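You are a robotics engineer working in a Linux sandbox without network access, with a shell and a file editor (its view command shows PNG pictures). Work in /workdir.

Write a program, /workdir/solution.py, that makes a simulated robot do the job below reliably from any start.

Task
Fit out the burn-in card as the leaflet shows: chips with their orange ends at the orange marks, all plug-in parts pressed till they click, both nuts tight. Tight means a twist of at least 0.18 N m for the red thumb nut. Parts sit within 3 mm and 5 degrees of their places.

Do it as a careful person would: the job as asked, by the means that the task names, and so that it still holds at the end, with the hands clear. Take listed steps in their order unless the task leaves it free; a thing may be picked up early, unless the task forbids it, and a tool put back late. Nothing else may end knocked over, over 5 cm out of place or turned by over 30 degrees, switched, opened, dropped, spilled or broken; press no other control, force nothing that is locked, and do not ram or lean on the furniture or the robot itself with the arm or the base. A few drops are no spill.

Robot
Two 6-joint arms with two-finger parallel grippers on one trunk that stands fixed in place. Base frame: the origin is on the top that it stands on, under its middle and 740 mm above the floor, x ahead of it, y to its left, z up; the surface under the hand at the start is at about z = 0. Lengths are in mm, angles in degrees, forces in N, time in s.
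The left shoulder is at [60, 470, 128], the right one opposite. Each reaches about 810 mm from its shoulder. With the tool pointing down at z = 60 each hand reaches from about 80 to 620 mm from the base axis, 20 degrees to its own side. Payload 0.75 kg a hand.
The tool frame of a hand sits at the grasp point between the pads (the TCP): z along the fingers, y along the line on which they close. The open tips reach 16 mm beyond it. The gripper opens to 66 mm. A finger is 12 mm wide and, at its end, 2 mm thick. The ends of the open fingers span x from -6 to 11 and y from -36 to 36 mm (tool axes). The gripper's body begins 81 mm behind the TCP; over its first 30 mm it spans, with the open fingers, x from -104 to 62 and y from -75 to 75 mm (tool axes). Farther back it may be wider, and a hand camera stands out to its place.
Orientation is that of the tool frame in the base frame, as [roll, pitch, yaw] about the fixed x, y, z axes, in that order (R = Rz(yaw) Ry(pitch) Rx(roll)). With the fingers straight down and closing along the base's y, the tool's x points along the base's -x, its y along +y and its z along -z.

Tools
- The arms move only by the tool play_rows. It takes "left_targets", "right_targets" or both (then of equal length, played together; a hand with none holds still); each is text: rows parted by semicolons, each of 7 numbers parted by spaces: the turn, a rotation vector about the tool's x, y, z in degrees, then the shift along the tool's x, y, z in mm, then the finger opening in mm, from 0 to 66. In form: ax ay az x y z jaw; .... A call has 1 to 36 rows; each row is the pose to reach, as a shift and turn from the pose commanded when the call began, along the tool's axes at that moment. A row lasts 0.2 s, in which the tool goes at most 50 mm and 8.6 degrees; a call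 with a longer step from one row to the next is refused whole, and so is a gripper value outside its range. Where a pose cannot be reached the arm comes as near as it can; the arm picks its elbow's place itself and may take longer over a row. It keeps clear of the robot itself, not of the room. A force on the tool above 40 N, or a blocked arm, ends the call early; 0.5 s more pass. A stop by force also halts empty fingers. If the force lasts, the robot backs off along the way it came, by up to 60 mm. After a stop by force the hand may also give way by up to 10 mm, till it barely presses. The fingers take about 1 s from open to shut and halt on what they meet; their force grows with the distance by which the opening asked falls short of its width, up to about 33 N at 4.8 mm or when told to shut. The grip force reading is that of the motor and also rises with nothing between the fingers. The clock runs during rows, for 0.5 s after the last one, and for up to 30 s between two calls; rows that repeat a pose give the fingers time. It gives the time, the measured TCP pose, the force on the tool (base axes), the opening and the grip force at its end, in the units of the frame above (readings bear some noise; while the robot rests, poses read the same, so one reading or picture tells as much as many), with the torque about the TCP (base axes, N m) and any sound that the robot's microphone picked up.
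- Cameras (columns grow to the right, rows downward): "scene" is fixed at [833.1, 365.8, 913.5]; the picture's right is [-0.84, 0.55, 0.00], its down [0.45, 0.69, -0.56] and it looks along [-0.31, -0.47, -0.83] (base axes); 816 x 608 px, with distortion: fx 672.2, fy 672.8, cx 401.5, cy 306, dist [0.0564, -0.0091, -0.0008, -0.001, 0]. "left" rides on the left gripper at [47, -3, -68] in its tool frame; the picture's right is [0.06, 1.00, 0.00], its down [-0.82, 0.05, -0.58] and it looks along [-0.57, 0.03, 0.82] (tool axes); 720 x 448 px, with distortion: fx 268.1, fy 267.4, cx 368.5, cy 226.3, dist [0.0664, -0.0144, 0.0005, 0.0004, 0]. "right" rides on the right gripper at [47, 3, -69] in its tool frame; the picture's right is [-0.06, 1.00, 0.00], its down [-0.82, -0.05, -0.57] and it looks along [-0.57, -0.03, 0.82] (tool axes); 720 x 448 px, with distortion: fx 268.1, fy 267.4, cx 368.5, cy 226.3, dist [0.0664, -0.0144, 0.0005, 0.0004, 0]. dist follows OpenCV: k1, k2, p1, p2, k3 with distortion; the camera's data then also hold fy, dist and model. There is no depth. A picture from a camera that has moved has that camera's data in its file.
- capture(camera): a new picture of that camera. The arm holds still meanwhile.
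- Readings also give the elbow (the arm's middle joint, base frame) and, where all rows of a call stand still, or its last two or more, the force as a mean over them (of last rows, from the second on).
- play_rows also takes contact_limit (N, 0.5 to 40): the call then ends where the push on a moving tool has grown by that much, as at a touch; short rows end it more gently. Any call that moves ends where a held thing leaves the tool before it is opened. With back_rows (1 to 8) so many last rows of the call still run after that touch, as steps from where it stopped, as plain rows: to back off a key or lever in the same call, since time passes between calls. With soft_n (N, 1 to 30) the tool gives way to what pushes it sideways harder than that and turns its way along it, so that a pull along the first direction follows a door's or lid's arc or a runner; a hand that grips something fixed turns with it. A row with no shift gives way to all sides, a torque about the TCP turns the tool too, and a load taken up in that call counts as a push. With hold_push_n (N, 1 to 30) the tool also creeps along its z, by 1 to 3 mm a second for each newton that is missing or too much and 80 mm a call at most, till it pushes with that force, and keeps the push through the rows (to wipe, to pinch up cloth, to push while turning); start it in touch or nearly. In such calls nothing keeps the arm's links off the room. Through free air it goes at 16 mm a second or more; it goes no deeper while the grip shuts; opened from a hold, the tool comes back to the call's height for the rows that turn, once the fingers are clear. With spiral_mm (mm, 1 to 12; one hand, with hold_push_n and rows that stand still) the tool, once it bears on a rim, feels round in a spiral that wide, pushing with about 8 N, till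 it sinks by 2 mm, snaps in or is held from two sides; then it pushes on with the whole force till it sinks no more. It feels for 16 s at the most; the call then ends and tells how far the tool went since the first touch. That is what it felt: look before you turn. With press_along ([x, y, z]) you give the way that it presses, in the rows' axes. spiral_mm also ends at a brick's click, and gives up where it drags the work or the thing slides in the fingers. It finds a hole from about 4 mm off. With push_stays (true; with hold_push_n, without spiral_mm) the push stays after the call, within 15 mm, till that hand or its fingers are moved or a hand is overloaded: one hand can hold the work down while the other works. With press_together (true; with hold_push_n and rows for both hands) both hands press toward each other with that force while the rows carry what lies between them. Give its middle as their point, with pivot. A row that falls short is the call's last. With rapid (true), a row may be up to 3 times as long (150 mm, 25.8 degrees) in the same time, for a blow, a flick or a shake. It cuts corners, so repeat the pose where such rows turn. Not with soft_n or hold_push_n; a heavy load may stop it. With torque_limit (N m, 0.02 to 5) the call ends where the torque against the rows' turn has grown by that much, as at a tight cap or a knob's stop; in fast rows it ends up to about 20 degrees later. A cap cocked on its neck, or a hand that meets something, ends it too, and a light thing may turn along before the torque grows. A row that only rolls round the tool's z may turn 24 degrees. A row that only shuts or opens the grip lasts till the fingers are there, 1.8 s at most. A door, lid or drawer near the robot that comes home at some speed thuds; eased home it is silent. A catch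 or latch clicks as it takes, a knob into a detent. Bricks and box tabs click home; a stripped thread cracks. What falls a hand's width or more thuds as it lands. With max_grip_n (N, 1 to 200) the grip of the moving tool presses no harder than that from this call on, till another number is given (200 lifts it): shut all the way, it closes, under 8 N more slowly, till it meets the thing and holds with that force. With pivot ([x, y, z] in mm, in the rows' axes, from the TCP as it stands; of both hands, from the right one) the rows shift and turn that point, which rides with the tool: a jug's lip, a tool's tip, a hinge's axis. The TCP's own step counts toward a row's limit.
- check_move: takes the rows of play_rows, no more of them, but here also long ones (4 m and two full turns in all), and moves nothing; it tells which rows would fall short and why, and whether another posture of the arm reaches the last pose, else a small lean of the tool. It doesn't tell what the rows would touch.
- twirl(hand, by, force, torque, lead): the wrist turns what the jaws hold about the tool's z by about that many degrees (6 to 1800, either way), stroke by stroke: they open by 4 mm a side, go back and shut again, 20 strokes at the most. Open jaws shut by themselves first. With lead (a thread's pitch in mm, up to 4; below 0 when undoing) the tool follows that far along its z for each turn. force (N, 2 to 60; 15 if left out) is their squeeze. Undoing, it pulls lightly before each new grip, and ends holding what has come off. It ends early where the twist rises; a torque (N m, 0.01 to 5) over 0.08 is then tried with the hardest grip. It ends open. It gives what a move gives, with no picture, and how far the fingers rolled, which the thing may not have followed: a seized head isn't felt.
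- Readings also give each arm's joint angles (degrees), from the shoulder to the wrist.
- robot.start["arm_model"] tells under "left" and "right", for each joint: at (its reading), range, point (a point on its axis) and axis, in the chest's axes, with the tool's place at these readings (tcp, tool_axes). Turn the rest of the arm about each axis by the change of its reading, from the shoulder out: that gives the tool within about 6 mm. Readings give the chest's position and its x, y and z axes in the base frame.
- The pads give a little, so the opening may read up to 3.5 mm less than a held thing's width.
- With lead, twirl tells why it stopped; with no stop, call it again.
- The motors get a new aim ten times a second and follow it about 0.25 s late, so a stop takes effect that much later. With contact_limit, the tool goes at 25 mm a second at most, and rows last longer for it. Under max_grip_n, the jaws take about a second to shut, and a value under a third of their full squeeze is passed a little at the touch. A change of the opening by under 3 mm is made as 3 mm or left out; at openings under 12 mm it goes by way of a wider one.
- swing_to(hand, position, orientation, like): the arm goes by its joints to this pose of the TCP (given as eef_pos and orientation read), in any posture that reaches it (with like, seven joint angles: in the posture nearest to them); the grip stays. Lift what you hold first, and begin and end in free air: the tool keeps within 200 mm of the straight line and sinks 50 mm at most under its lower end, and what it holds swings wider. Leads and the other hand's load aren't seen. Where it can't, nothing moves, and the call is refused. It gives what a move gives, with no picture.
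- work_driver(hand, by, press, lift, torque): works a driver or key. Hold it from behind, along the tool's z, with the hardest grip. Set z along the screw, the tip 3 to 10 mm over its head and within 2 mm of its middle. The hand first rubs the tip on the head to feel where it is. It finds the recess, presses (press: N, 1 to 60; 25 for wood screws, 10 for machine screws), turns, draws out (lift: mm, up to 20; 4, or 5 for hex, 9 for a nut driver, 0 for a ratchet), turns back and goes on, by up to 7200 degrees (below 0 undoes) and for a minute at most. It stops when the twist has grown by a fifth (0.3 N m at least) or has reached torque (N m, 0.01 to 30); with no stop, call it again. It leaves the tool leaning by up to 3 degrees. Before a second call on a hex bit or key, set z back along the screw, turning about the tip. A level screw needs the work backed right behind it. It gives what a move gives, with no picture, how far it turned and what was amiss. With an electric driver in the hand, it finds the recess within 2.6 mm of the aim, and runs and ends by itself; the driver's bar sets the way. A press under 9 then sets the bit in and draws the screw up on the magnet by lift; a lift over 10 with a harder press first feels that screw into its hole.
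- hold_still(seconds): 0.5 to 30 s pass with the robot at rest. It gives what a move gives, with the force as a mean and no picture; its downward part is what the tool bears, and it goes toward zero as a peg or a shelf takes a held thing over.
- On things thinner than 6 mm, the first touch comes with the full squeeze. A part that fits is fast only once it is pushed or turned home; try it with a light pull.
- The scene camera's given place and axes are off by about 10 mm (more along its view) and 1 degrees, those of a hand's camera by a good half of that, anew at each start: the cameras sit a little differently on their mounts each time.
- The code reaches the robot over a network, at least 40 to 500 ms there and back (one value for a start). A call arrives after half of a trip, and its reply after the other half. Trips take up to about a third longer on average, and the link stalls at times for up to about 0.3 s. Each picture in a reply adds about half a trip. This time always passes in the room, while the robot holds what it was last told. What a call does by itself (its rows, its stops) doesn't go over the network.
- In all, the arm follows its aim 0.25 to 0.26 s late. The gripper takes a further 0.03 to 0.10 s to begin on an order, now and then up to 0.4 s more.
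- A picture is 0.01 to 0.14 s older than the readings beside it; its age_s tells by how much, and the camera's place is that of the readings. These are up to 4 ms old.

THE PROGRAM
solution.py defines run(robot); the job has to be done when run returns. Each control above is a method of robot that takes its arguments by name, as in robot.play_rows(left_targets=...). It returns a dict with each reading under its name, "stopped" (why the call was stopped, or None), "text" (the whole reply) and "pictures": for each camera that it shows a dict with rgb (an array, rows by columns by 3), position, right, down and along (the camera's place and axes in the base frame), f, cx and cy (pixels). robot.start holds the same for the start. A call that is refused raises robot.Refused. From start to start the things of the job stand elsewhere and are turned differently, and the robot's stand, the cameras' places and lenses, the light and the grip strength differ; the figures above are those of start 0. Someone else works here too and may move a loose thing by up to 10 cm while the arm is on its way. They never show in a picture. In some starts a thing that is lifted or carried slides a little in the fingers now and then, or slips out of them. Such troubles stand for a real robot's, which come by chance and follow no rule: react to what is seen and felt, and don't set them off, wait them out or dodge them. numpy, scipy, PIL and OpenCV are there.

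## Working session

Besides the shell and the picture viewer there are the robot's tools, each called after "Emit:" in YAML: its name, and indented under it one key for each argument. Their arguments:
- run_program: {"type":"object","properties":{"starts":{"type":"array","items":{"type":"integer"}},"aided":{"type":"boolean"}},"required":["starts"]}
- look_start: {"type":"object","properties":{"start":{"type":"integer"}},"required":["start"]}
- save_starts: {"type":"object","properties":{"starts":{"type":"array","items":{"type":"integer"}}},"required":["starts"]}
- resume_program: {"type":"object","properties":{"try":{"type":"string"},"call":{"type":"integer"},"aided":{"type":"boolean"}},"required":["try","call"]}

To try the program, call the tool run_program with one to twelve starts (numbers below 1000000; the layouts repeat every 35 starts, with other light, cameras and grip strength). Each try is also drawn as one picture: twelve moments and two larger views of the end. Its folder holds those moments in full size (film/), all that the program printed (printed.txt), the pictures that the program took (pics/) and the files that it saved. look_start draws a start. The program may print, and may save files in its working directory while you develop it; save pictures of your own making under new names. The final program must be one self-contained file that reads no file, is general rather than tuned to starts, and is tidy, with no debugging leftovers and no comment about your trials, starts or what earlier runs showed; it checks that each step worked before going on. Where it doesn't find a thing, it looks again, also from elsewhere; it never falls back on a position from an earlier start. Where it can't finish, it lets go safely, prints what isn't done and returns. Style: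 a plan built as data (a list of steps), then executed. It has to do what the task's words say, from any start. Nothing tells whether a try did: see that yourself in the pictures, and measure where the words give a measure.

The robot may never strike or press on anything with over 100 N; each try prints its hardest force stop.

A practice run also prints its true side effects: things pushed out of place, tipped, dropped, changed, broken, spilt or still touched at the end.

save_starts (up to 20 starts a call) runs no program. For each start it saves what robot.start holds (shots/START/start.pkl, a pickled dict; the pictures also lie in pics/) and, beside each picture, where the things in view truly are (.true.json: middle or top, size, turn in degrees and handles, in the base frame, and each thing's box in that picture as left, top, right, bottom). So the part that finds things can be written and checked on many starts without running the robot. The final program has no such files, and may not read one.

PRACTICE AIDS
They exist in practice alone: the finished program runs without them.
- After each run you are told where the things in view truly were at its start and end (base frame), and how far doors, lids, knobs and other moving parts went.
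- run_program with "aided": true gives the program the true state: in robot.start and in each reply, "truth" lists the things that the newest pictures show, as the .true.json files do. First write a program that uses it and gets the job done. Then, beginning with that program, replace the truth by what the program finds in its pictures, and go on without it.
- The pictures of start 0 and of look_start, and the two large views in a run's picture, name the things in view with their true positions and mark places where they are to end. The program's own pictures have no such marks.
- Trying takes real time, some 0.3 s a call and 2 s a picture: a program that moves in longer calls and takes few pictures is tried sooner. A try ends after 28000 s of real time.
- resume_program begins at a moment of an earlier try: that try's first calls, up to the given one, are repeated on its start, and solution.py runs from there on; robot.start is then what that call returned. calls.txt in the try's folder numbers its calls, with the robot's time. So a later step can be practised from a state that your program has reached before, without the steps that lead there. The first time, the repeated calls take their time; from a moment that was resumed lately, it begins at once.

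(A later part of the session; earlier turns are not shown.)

View /workdir/view/a.png

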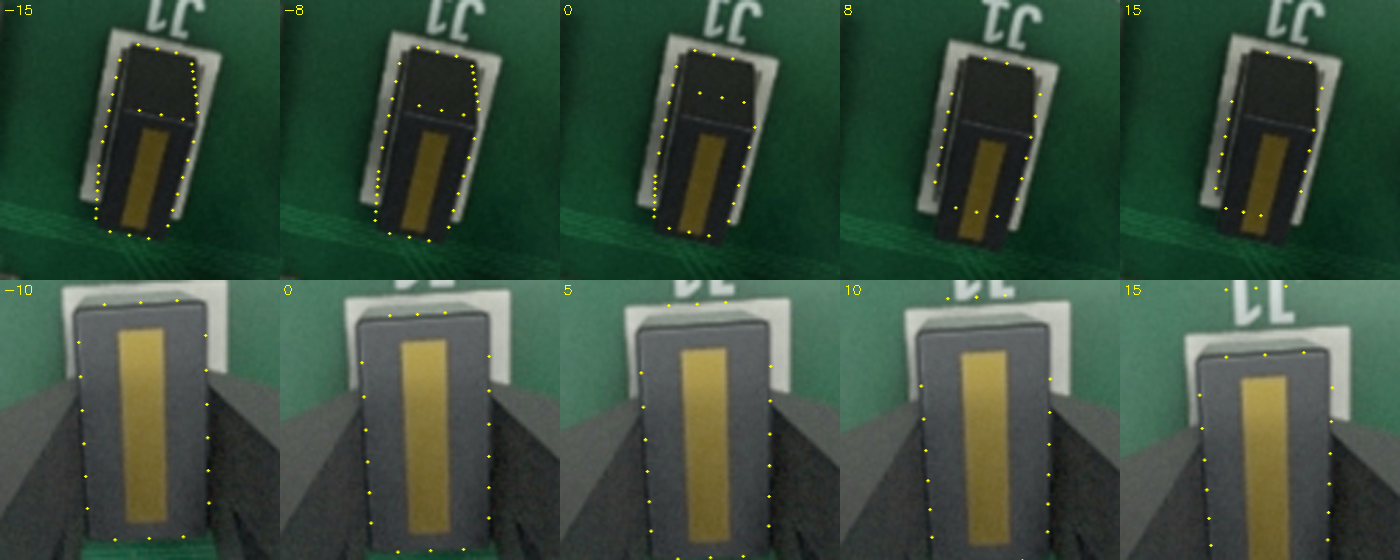

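```bash
cd /workdir; ls; wc -l src/*.py; cat src/00_head.py src/10_geom.py src/20_kin.py
```

```text
__pycache__
build.sh
dev
drops.txt
pics
runs
shots
solution.py
src
src_bak012
src_bak022
src_bak025
start0
tools
view
    20 src/00_head.py
    87 src/10_geom.py
    56 src/20_kin.py
   221 src/30_view.py
    49 src/40_card.py
   154 src/42_parts.py
    67 src/45_hand.py
    61 src/50_calibration.py
    59 src/55_space.py
   284 src/60_arm.py
   140 src/65_room.py
   186 src/68_finding.py
   146 src/70_planner.py
   208 src/80_bench.py
   204 src/82_looking.py
   207 src/85_handling.py
   188 src/87_fitting.py
   115 src/88_nuts.py
   125 src/90_plan.py
  2577 total
"""Fits out the burn-in card: chips, heat sinks, clamp bar, thumb nuts and plug-in parts.

The card's known shape calibrates the arms and the cameras. Parts are found by colour and
measured by fitting boxes to their edges. A planner chooses hands and grasps, and turns or
passes on a part by way of the table where one grasp will not do.

Lengths are in mm, angles in degrees, and poses are 4 x 4 matrices in the base frame.
"""
import collections
import contextlib
import copy
import functools
import itertools
from dataclasses import dataclass, field

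import cv2
import numpy as np
from scipy.optimize import least_squares
from scipy.spatial.transform import Rotation


# ---------------------------------------------------------------- geometry

X, Y, Z = np.eye(3)
CORNERS = np.array(list(itertools.product((-.5, .5), repeat=3)))


def unit(v):
    return v / np.maximum(np.linalg.norm(v, axis=-1, keepdims=True), 1e-12)


def shift(x, y=None, z=None):
    """Pose(s) of a pure translation, from a vector or from three numbers."""
    v = np.asarray(x if y is None else (x, y, z), float)
    pose = np.zeros(v.shape[:-1] + (4, 4)) + np.eye(4)
    pose[..., :3, 3] = v
    return pose


def turn(axis, angle):
    """Pose(s) of a turn about axis 0, 1 or 2."""
    a = np.radians(np.asarray(angle, float))
    i, j = (axis + 1) % 3, (axis + 2) % 3
    pose = np.zeros(a.shape + (4, 4)) + np.eye(4)
    pose[..., i, i] = pose[..., j, j] = np.cos(a)
    pose[..., j, i] = np.sin(a)
    pose[..., i, j] = -np.sin(a)
    return pose


def twist(v):
    """Pose(s) from a shift and a rotation vector, six numbers each."""
    v = np.asarray(v, float)
    pose = shift(v[..., :3])
    pose[..., :3, :3] = Rotation.from_rotvec(v[..., 3:].reshape(-1, 3), degrees=True).as_matrix().reshape(v.shape[:-1] + (3, 3))
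    return pose


def untwist(pose):
    turned = Rotation.from_matrix(pose[..., :3, :3]).as_rotvec(degrees=True)
    return np.concatenate([pose[..., :3, 3], turned], -1)


def frame(x, y, z, origin=(0, 0, 0)):
    pose = shift(origin)
    pose[:3, :3] = Rotation.from_matrix(np.column_stack([x, y, z])).as_matrix()
    return pose


def inv(pose):
    out = np.zeros(pose.shape) + np.eye(4)
    out[..., :3, :3] = np.swapaxes(pose[..., :3, :3], -1, -2)
    out[..., :3, 3] = -(out[..., :3, :3] @ pose[..., :3, 3:])[..., 0]
    return out


def carry(pose, points):
    """Points moved by one pose, or by each pose of a stack."""
    points = np.asarray(points, float)
    if pose.ndim == 2:
        return points @ pose[:3, :3].T + pose[:3, 3]
    return points @ np.swapaxes(pose[..., :3, :3], -1, -2) + pose[..., None, :3, 3]


def nudge(pose, v):
    """The pose(s) shifted, and turned about their own origin, along the base axes."""
    out = twist(v) @ pose
    out[..., :3, 3] = pose[..., :3, 3] + np.asarray(v)[..., :3]
    return out


def offset(pose, other):
    """The nudge that brings a pose to the other one."""
    v = untwist(other @ inv(pose))
    v[..., :3] = other[..., :3, 3] - pose[..., :3, 3]
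    return v


def apart(pose, other):
    """Distance and angle between two poses."""
    v = offset(pose, other)
    return np.linalg.norm(v[..., :3], axis=-1), np.linalg.norm(v[..., 3:], axis=-1)


def heading(v):
    return np.degrees(np.arctan2(v[..., 1], v[..., 0]))


# ---------------------------------------------------------------- kinematics

JOINT_AXES = (2, 1, 1, 2, 1, 2)
LINKS = shift([(0, 0, 0), (59.55, 0, 300), (0, 0, 200), (0, 0, 100), (0, 0, 0), (0, 0, 199.75)])
JOINT_LOW = np.array([-100, -40, 19, -150, 8, -170.])
JOINT_HIGH = np.array([100, 68, 160, 150, 122, 170.])


def joint_frames(shoulder, q):
    """The frame of each joint after its turn, and last that of the tool."""
    pose, frames = shift(shoulder), []
    for k, axis in enumerate(JOINT_AXES):
        frames.append(pose @ turn(axis, q[..., k]))
        pose = frames[-1] @ LINKS[k]
    return frames + [pose]


def forward(shoulder, q):
    return joint_frames(shoulder, q)[-1]


def inverse(shoulder, tool):
    """Joint angles (elbow up, wrist unflipped) for tool pose(s); NaN where out of reach."""
    wrist = (tool @ inv(LINKS[5]))[..., :3, 3] - shoulder
    upper, fore = np.linalg.norm(LINKS[1, :3, 3]), LINKS[2, 2, 3] + LINKS[3, 2, 3]
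    crook = np.arctan2(LINKS[1, 0, 3], LINKS[1, 2, 3])
    span = np.linalg.norm(wrist, axis=-1)
    with np.errstate(invalid="ignore"):
        lift = np.arccos((upper ** 2 + span ** 2 - fore ** 2) / (2 * upper * span))
        bend = np.arccos((span ** 2 - upper ** 2 - fore ** 2) / (2 * upper * fore))
    q = [heading(wrist), np.degrees(np.arccos(wrist[..., 2] / span) - lift - crook), np.degrees(bend + crook)]
    rest = inv(turn(2, q[0]) @ turn(1, q[1] + q[2])) @ tool
    q += [heading(rest[..., :3, 2]), np.degrees(np.arccos(np.clip(rest[..., 2, 2], -1, 1))),
          np.degrees(np.arctan2(rest[..., 2, 1], -rest[..., 2, 0]))]
    return np.stack(q, -1)


def within_limits(q, margin=0.):
    return ((q >= JOINT_LOW + margin) & (q <= JOINT_HIGH - margin)).all(-1)


def stretch(q):
    """How unsteady the arm is for being stretched: 0 with a square elbow, and 1 when that is 20 degrees from straight."""
    return (1 / np.sin(np.radians(np.clip(q[..., 2] - 11, 5, 90))) - 1) ** 1.5 / 3


def jacobian(shoulder, q):
    """The tool's nudge for one degree of each joint, as columns."""
    return offset(forward(shoulder, q), forward(shoulder, q + .01 * np.eye(6))).T / .01


def joints_near(shoulder, q, tool):
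    """Refines coarse joint angles by the finer reading of the tool's pose."""
    slopes = jacobian(shoulder, q)
    return q + slopes.T @ np.linalg.solve(slopes @ slopes.T + .05 * np.eye(6), offset(forward(shoulder, q), tool))
```

```bash
cd /workdir; cat src/55_space.py src/60_arm.py
```

```text
# ---------------------------------------------------------------- free space


class Space:
    """The table as a map of heights. A solid is the corners of a convex body; it fills all room below its top."""
    ORIGIN = np.array([-250., -950.])
    SHAPE = (1900, 1200)

    def __init__(self, solids, bases=()):
        self.solids, self.bases, self.maps = list(solids), list(bases), {}

    def heights(self, margin, bases):
        """Tenths of a millimetre, with every solid grown by the margin."""
        if (margin, bases) not in self.maps:
            layers = [(solid[:, 2].max() + up * margin, out * margin, solid)
                      for solid in self.solids + self.bases * bases for up, out in ((.5, 1.), (1., .6))]
            heights = np.full(self.SHAPE, 10 * margin, np.int16)
            for top, out, solid in sorted(layers, key=lambda layer: layer[0]):
                hull = cv2.convexHull(np.round((solid[:, :2] - self.ORIGIN) * 16).astype(np.int32))
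                cv2.fillConvexPoly(heights, hull, round(10 * top), shift=4)
                cv2.polylines(heights, [hull], True, round(10 * top), max(1, round(2 * out - 1)), shift=4)
            self.maps[margin, bases] = heights
        return self.maps[margin, bases]

    def under(self, points, margin=0, bases=True):
        """The height under each point of the solids grown by the margin."""
        cells = (points[..., :2] + (.5 - self.ORIGIN)).astype(np.int32)
        return self.heights(margin, bases)[cells[..., 1].clip(0, self.SHAPE[0] - 1), cells[..., 0].clip(0, self.SHAPE[1] - 1)] / 10

    def above(self, points, margin, bases=True):
        """How high the lowest of each set of points lies over those solids."""
        return (points[..., 2] - self.under(points, margin, bases)).min(-1)

    def uneven(self, point, reach):
        """Whether there is anything near a point that a part could lean on."""
        return np.ptp(self.under(point + steps_around(reach / 9, (9, 9, 0)))) > 2

    def open_spots(self, low, high, room, count, spacing):
        """Flat places with room around them on the table or a tray, between two corners; first those that both arms reach best."""
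        heights = self.heights(0, True)
        flat = ((heights == 0) | (heights == 10 * TRAY_FLOOR)).astype(np.uint8)
        (left, top), (right, bottom) = (np.array([low, high]) - self.ORIGIN).astype(int)
        free = cv2.distanceTransform(flat, cv2.DIST_L2, 3)[top:bottom, left:right]
        x, y = np.meshgrid(np.arange(left, right) + self.ORIGIN[0], np.arange(top, bottom) + self.ORIGIN[1])
        merit = np.where(free > room, 1000 + np.minimum(free, room + 15) - .15 * np.hypot(x - 60, np.abs(y) + 470), 0)
        spots = []
        while len(spots) < count and merit.max() > 0:
            column, row = cv2.minMaxLoc(merit)[3]
            cv2.circle(merit, (column, row), spacing, 0, -1)
            spots.append((x[row, column], y[row, column], heights[row + top, column + left] / 10))
        return np.array(spots).reshape(-1, 3)

    def clearance(self, frames, fingers, margin):
        """The same for a whole arm. Its bulkier pieces keep a wider berth than the fingers' points."""
        return np.minimum.reduce([self.above(carry(frames[-1], fingers), margin),
                                  self.above(carry(frames[-1], HAND_BODY), margin + 5),
                                  self.above(link_points(frames), margin + 42, bases=False)])


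# ---------------------------------------------------------------- moving an arm

SHOULDER = np.eye(6)[1]
CRUISE = 40.  # no hand travels lower than this, in case something has been moved into its way


class Mishap(Exception):
    """Something went wrong that a fresh look and another try may put right."""


def read_pose(reply, side):
    pose = shift(reply[f"{side}_eef_pos"])
    pose[:3, :3] = Rotation.from_euler("xyz", reply[f"{side}_orientation"], degrees=True).as_matrix()
    return pose


class Arm:
    """One arm. `q` is what its joints read and `aim` what they were last told; friction keeps the two apart."""
    STIFFNESS = np.array([72, 255, 240, 70, 70, 10.4])  # N m per radian
    LAGS = np.array([[-.17, -.2, -.9, -.17, -.2, -.17], [.17, 0, .05, .17, .2, .17]])  # falling, rising
    LEEWAY = np.array([[.3, 1, .8, .3, .4, .3], [.3, .3, .5, .3, .4, .3]])  # how far the true lags may differ
    RELUCTANCE = np.array([1.5, .05, 30, .05, .05, .05])  # to use a joint for fine moves

    def __init__(self, robot, side):
        self.robot, self.side = robot, side
        self.signs = np.array([-1, 1, 1, -1, 1, -1] if side == "left" else [1] * 6)
        self.parked = np.array([25. if side == "left" else -25., -20, 95, 0, 100, 0])
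        self.shoulder = np.add(robot.start["chest position"], robot.start["arm_model"][side]["point"][1])
        mount = inv(read_pose(robot.start, side)) @ View(robot.start["pictures"][side]).pose
        self.model = Calibration(self.shoulder, mount)
        self.lags, self.jaw, self.clicked = self.LAGS.copy(), OPEN, False
        self.part = self.held_width = None
        self.shunned = []  # postures in which the step at hand has gone wrong
        self.grasped = self.hold = None  # the part's pose in the tool's frame: as it was taken, and as it was last seen
        self.read(robot.start)
        self.aim, self.aim_known = self.slack(), False

    @property
    def tool(self):
        return self.model.tool(self.q)

    def read(self, reply):
        coarse = np.delete(reply[f"{self.side}_joint angles"], 2) * self.signs
        self.q = joints_near(self.shoulder, coarse, read_pose(reply, self.side))
        self.width = reply[f"{self.side}_grip_width"]
        self.force = np.array(reply[f"{self.side}_ft_force"])
        self.stopped = reply["stopped"]
        self.listen(reply)

    def listen(self, reply):
        """A part snaps as it goes home, and pops if it comes out again."""
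        sounds = str(reply.get("heard"))
        if "snap" in sounds or "pop" in sounds:
            self.clicked = sounds.rfind("snap") > sounds.rfind("pop")

    def lag(self, q, rising):
        """How far the aim has to lead each joint. Raising the arm takes the more, the farther it reaches out."""
        load = np.sin(np.radians(np.cumsum(q[[1, 2, 4]]) + (11, 0, 0))) @ (.56, .3, .1)
        return np.where(rising, self.lags[1], self.lags[0]) - np.where(rising, .5, 2.9) * max(load, .1) * SHOULDER

    def learn_lag(self, steps):
        """Adapts to the lag that is left after a move through free air."""
        surprise = (self.aim - self.q - self.lag(self.q, steps > 0)).clip(-.5, .5) * (np.abs(steps) > .02)
        self.lags[(steps > 0).astype(int), range(6)] += (.5 + .4 * SHOULDER) * surprise
        self.lags = self.lags.clip(self.LAGS - self.LEEWAY, self.LAGS + self.LEEWAY)

    def slack(self):
        """The aim at which the arm stays where it is and pushes on nothing."""
        return self.q + (self.lag(self.q, True) + self.lag(self.q, False)) / 2

    def regain_aim(self):
        """Rows count from the aim, so after a stop it is set outright. For free air only."""
        if not self.aim_known:
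            aim = np.clip(self.aim, JOINT_LOW, JOINT_HIGH)
            pose = forward(self.shoulder, aim)
            self.read(self.robot.swing_to(
                hand=self.side, position=pose[:3, 3].tolist(), like=np.insert(aim * self.signs, 2, 0).tolist(),
                orientation=Rotation.from_matrix(pose[:3, :3]).as_euler("xyz", degrees=True).tolist()))
            self.aim, self.aim_known = aim, not self.stopped

    def play(self, aims, jaw=None, rest=0, **options):
        """Plays a row for each aim, with more put in where one would be too long, and rests for some rows."""
        self.jaw = self.jaw if jaw is None else float(np.clip(jaw, 0, OPEN))
        aims = np.vstack([self.aim, aims, *[aims[-1]] * rest])
        poses = forward(self.shoulder, aims)
        distance, angle = apart(poses[:-1], poses[1:])
        steps = np.abs(np.diff(aims, axis=0))
        turning = np.where(steps[:, :5].any(1), angle / 8.4, steps[:, 5] / 23)  # a pure roll may be faster
        counts = np.ceil(np.maximum(distance / 49, turning)).astype(int).clip(1)
        aims = np.vstack([np.linspace(a, b, n + 1)[1:] for a, b, n in zip(aims, aims[1:], counts)])
        for chunk in np.split(aims, range(36, len(aims), 36)):
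            moves = untwist(inv(forward(self.shoulder, self.aim)) @ forward(self.shoulder, chunk))
            rows = ";".join(" ".join(f"{v:.3f}" for v in (*move[3:], *move[:3], self.jaw)) for move in moves)
            self.read(self.robot.play_rows(**{f"{self.side}_targets": rows}, **options))
            self.aim = chunk[-1]
            if self.stopped:
                self.aim, self.aim_known = self.q, False
                raise Mishap(f"the {self.side} arm was stopped: {self.stopped}")

    def ease(self, aim, rows=2, rest=2):
        self.play(np.linspace(self.aim, aim, rows + 1)[1:], rest=rest)

    def grip(self, jaw, squeeze=200):
        self.play([self.aim], jaw, max_grip_n=squeeze)

    def paced(self, path, speed):
        """Rows along a path of joint angles, `speed` mm a row at most, starting and ending gently."""
        distance, angle = apart(forward(self.shoulder, path[:-1]), forward(self.shoulder, path[1:]))
        effort = np.maximum.reduce([distance / speed, angle / min(8, speed / 2), np.abs(np.diff(path, axis=0)).max(1) / 10])
        done = np.concatenate([[0], np.cumsum(effort)])
        count = int(np.ceil(done[-1] + 1))
        pace = np.minimum(1, (np.minimum(np.arange(count), np.arange(count)[::-1]) + 1) / 2)
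        marks = np.cumsum(pace) / pace.sum() * done[-1]
        return np.column_stack([np.interp(marks, done, column) for column in path.T])

    def reaches(self, q):
        return ((q > np.minimum(JOINT_LOW, self.q) - 1.5) & (q < np.maximum(JOINT_HIGH, self.q) + 1.5)).all()

    def follow(self, path, speed, jaw=None):
        """Takes the joints along a path, each aim leading by the lag that friction causes."""
        if not (np.isfinite(path).all() and self.reaches(path[-1])):
            raise Mishap(f"the {self.side} arm cannot reach that far")
        rows = self.paced(np.vstack([self.q, path]), speed)
        steps, lag, aims = np.diff(np.vstack([self.q, rows]), axis=0), self.aim - self.q, []
        for row, step in zip(rows, steps):
            kept = lag.clip(self.lag(row, False) - .3, self.lag(row, True) + .3)
            lag = np.where(np.abs(step) < .02, kept, self.lag(row, step > 0))
            aims.append(row + lag)
        self.play(aims, jaw, rest=1)
        if (np.array(apart(self.tool, self.model.tool(rows[-1]))) > (22, 6)).any():
            self.aim, self.aim_known = self.slack(), False
            raise Mishap(f"the {self.side} arm did not get where it was sent")

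    def glide(self, tool, speed):
        """Moves the tool in a straight line."""
        start = self.tool
        self.follow(self.model.joints(nudge(start, np.linspace(0, 1, 9)[1:, None] * offset(start, tool))), speed)

    def rise(self, height, speed=12.):
        """Lifts the tool: straight up where the arm can, else by the shoulder."""
        above = shift(0, 0, height) @ self.tool
        if within_limits(self.model.joints(above)):
            self.glide(above, speed)
        else:
            self.follow([self.q + height / self.slopes(TIP)[2, 1] * SHOULDER], speed)

    def slopes(self, point):
        """The nudge of a point of the tool for one degree of each joint, as columns."""
        return offset(self.tool @ shift(point), self.model.tool(self.q + .01 * np.eye(6)) @ shift(point)).T / .01

    def step(self, steps, rows=2):
        """Moves some joints by small angles, and leaves the aims of the others as they are."""
        goal = self.q + steps
        self.ease(np.where(steps == 0, self.aim, goal + self.lag(goal, steps > 0)), rows)

    def trim(self, tool, point, tolerance=.25, turning=.6):
        """Sets the wrist so that lowering the shoulder will bring a point of the tool to where that pose has it.

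        Wrist and shoulder are the joints that make small moves best. `turning` counts a degree of heading in mm.
        """
        weights = np.array([1, 1, 1, .15, .15, turning])
        for _ in range(5):
            slopes = weights[:, None] * self.slopes(point)
            error = weights * offset(self.tool @ shift(point), tool @ shift(point))
            steps = np.linalg.solve(slopes.T @ slopes + np.diag(self.RELUCTANCE ** 2), slopes.T @ error)
            steps *= (np.abs(steps) * np.linalg.norm(slopes, axis=0) > tolerance) * (1 - SHOULDER)
            if not steps.any():
                break
            self.step(steps)
            self.learn_lag(steps)

    def height(self, point):
        return carry(self.tool, point)[2]

    def lower(self, height, point):
        """Lowers a point of the tool by the shoulder alone, to a height or till it is held up. Gives how far it stays above."""
        most = min(8, -.85 * self.slopes(point)[2, 1])  # close to its base, the arm is far stiffer
        owed = 0.  # after a stall it pushes on harder, since mere friction may have held it; after an overshoot, less
        while (drop := self.height(point) - height) > .9 and owed < min(most, drop ** 2):
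            stage = drop / np.ceil(drop / most)
            lead = np.clip(stage + owed, .5, most + 1)
            self.step(lead / -self.slopes(point)[2, 1] * SHOULDER, 3)
            sunk = drop + height - self.height(point)
            owed = lead - sunk if sunk < stage / 3 else min(lead - sunk, 0)
        return drop

    def hang(self, height, point):
        """Brings a point of the tool to a height in free air: by the shoulder alone, and from above."""
        for leeway in (.9, .9, 1.3, 1.7, 2.1, 2.5, 3, 4):
            drop = self.height(point) - height
            if -.3 - .7 * leeway < drop < leeway and self.aim[1] - self.q[1] > self.lag(self.q, True)[1] - .2:
                break
            drop -= 0 if 0 < drop < 3 else 1.2 if drop > 0 else 3
            steps = drop / -self.slopes(point)[2, 1] * SHOULDER
            self.step(steps, int(np.ceil(abs(drop) / 6)) + 1)
            self.learn_lag(steps)

    def approach(self, tool, point, height, jaw=None):
        """Sets the joints for a pose, except that the shoulder holds a point of the tool that high above it."""
        goal = self.model.joints(tool)
        for _ in range(3):
            if jaw in (None, self.jaw) and (np.abs(goal - self.q) < (.25, 90, .35, 2, 2, 2)).all():
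                break
            steps = goal + (height + 8) / self.slopes(point)[2, 1] * SHOULDER - self.q
            self.follow([self.q + steps], 12., jaw)
            self.learn_lag(steps)
        self.hang(carry(tool, point)[2] + height, point)

    def press(self, tool, force, point, rows=3):
        """Pushes a point of the tool down with about that force, on the vertical through a pose."""
        q = self.model.joints(shift(0, 0, self.height(point) - carry(tool, point)[2]) @ tool)
        slopes = self.slopes(point)
        torques = np.degrees(-force * slopes[2]) / 1000
        self.ease(q + self.lag(q, np.linalg.solve(slopes, -np.eye(6)[2]) > 0) + np.degrees(torques / self.STIFFNESS), rows)

    def relax(self):
        """Takes the push off the tool and leaves it where it is."""
        self.ease(self.slack(), 3, 0)

    def hand_points(self, jaw=None):
        if self.part:
            return np.vstack([finger_points(self.width), carry(self.hold, self.part.kind.rims.points), self.part.kind.solid(self.hold)])
        jaw = self.width if jaw is None else jaw
        return finger_points(max(jaw, self.width), min(jaw, self.width))

    def aversion(self, q):
        """What it costs to take postures like those that have failed."""
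        return sum(1.2 * ramp(np.abs(q - failed).max(-1), 35, 15) for failed in self.shunned)

    def parks(self, q):
        return np.abs(q - self.parked).max() < 5

    def travel(self, goal, space, jaw=None, margin=14):
        """Goes to joint angles, with the shoulder raised as far as it takes to pass over everything; at need by a detour."""
        if not self.reaches(goal):
            raise Mishap(f"the {self.side} arm cannot reach that far")
        straight, lifts, points = np.linspace(self.q, goal, 41), np.arange(0, 80, 2.), self.hand_points(jaw)
        raised = straight[:, None] - lifts[:, None] * SHOULDER
        frames = self.model.frames(raised)
        able = ((raised[..., 1] >= JOINT_LOW[1]) | (lifts == 0)) & (carry(frames[-1], points)[..., 2].min(-1) > CRUISE)
        for berth in (margin, 6, 2):
            free = able & (space.clearance(frames, points, berth) > 0)
            if free.any(1).all():
                break
        else:
            if self.parks(self.q) or self.parks(goal):
                raise Mishap(f"there is no clear way for the {self.side} arm")
            self.travel(self.parked, space, jaw, margin)
            return self.travel(goal, space, jaw, margin)
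        needed = lifts[free.argmax(1)]
        apart_by = np.abs(np.arange(41)[:, None] - np.arange(41)).clip(1) - 1
        lift = (needed - apart_by * np.abs(goal - self.q).max() / 60).max(1).clip(0)
        lift = np.minimum(lift, np.where(free, lifts, 0).max(1))
        path = np.vstack([straight - lift[:, None] * SHOULDER, goal])
        if not self.aim_known:
            self.follow(np.linspace(self.q, path[0] - SHOULDER, 3), 20.)
            self.regain_aim()
        self.follow(np.vstack([np.linspace(a, b, 4)[1:] for a, b in zip([self.q, *path], path)]), 32. if self.part else 45., jaw)

    def capture(self):
        """A picture from the hand's camera, at the pose that the calibration gives it."""
        reply = self.robot.capture(camera=self.side)
        self.listen(reply)
        view = View(reply["pictures"][self.side])
        view.q, view.opening = self.q, self.width
        self.place_view(view)
        return view

    def place_view(self, view):
        tool = self.model.tool(view.q)
        view.pose, view.free = tool @ self.model.mount(), np.ones_like(view.free)
        mask_fingers(view, tool, view.opening, 4 if self.model.finger_sights else 25)

    def viewpoints(self, target, distance, slants, space, margin):
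        """Joint angles from which the camera sees the target past the fingers, and its lines of sight."""
        slant, azimuth, roll = (v.ravel() for v in np.meshgrid(slants, np.arange(0, 360, 20), np.arange(0, 360, 30)))
        sights = shift(target) @ turn(2, azimuth) @ turn(1, 180 - slant) @ turn(2, roll)
        q = self.model.joints(sights @ shift(0, 0, -distance) @ inv(SIGHT))
        good = within_limits(q, 3) & (q[:, 2] > 30) & (np.abs(q[:, 3]) < 80) & (q[:, 4] > 20)
        q, sights = q[good], sights[good]
        good = space.clearance(self.model.frames(q), self.hand_points(OPEN), margin) > 0
        return q[good], sights[good, :3, 2]
```

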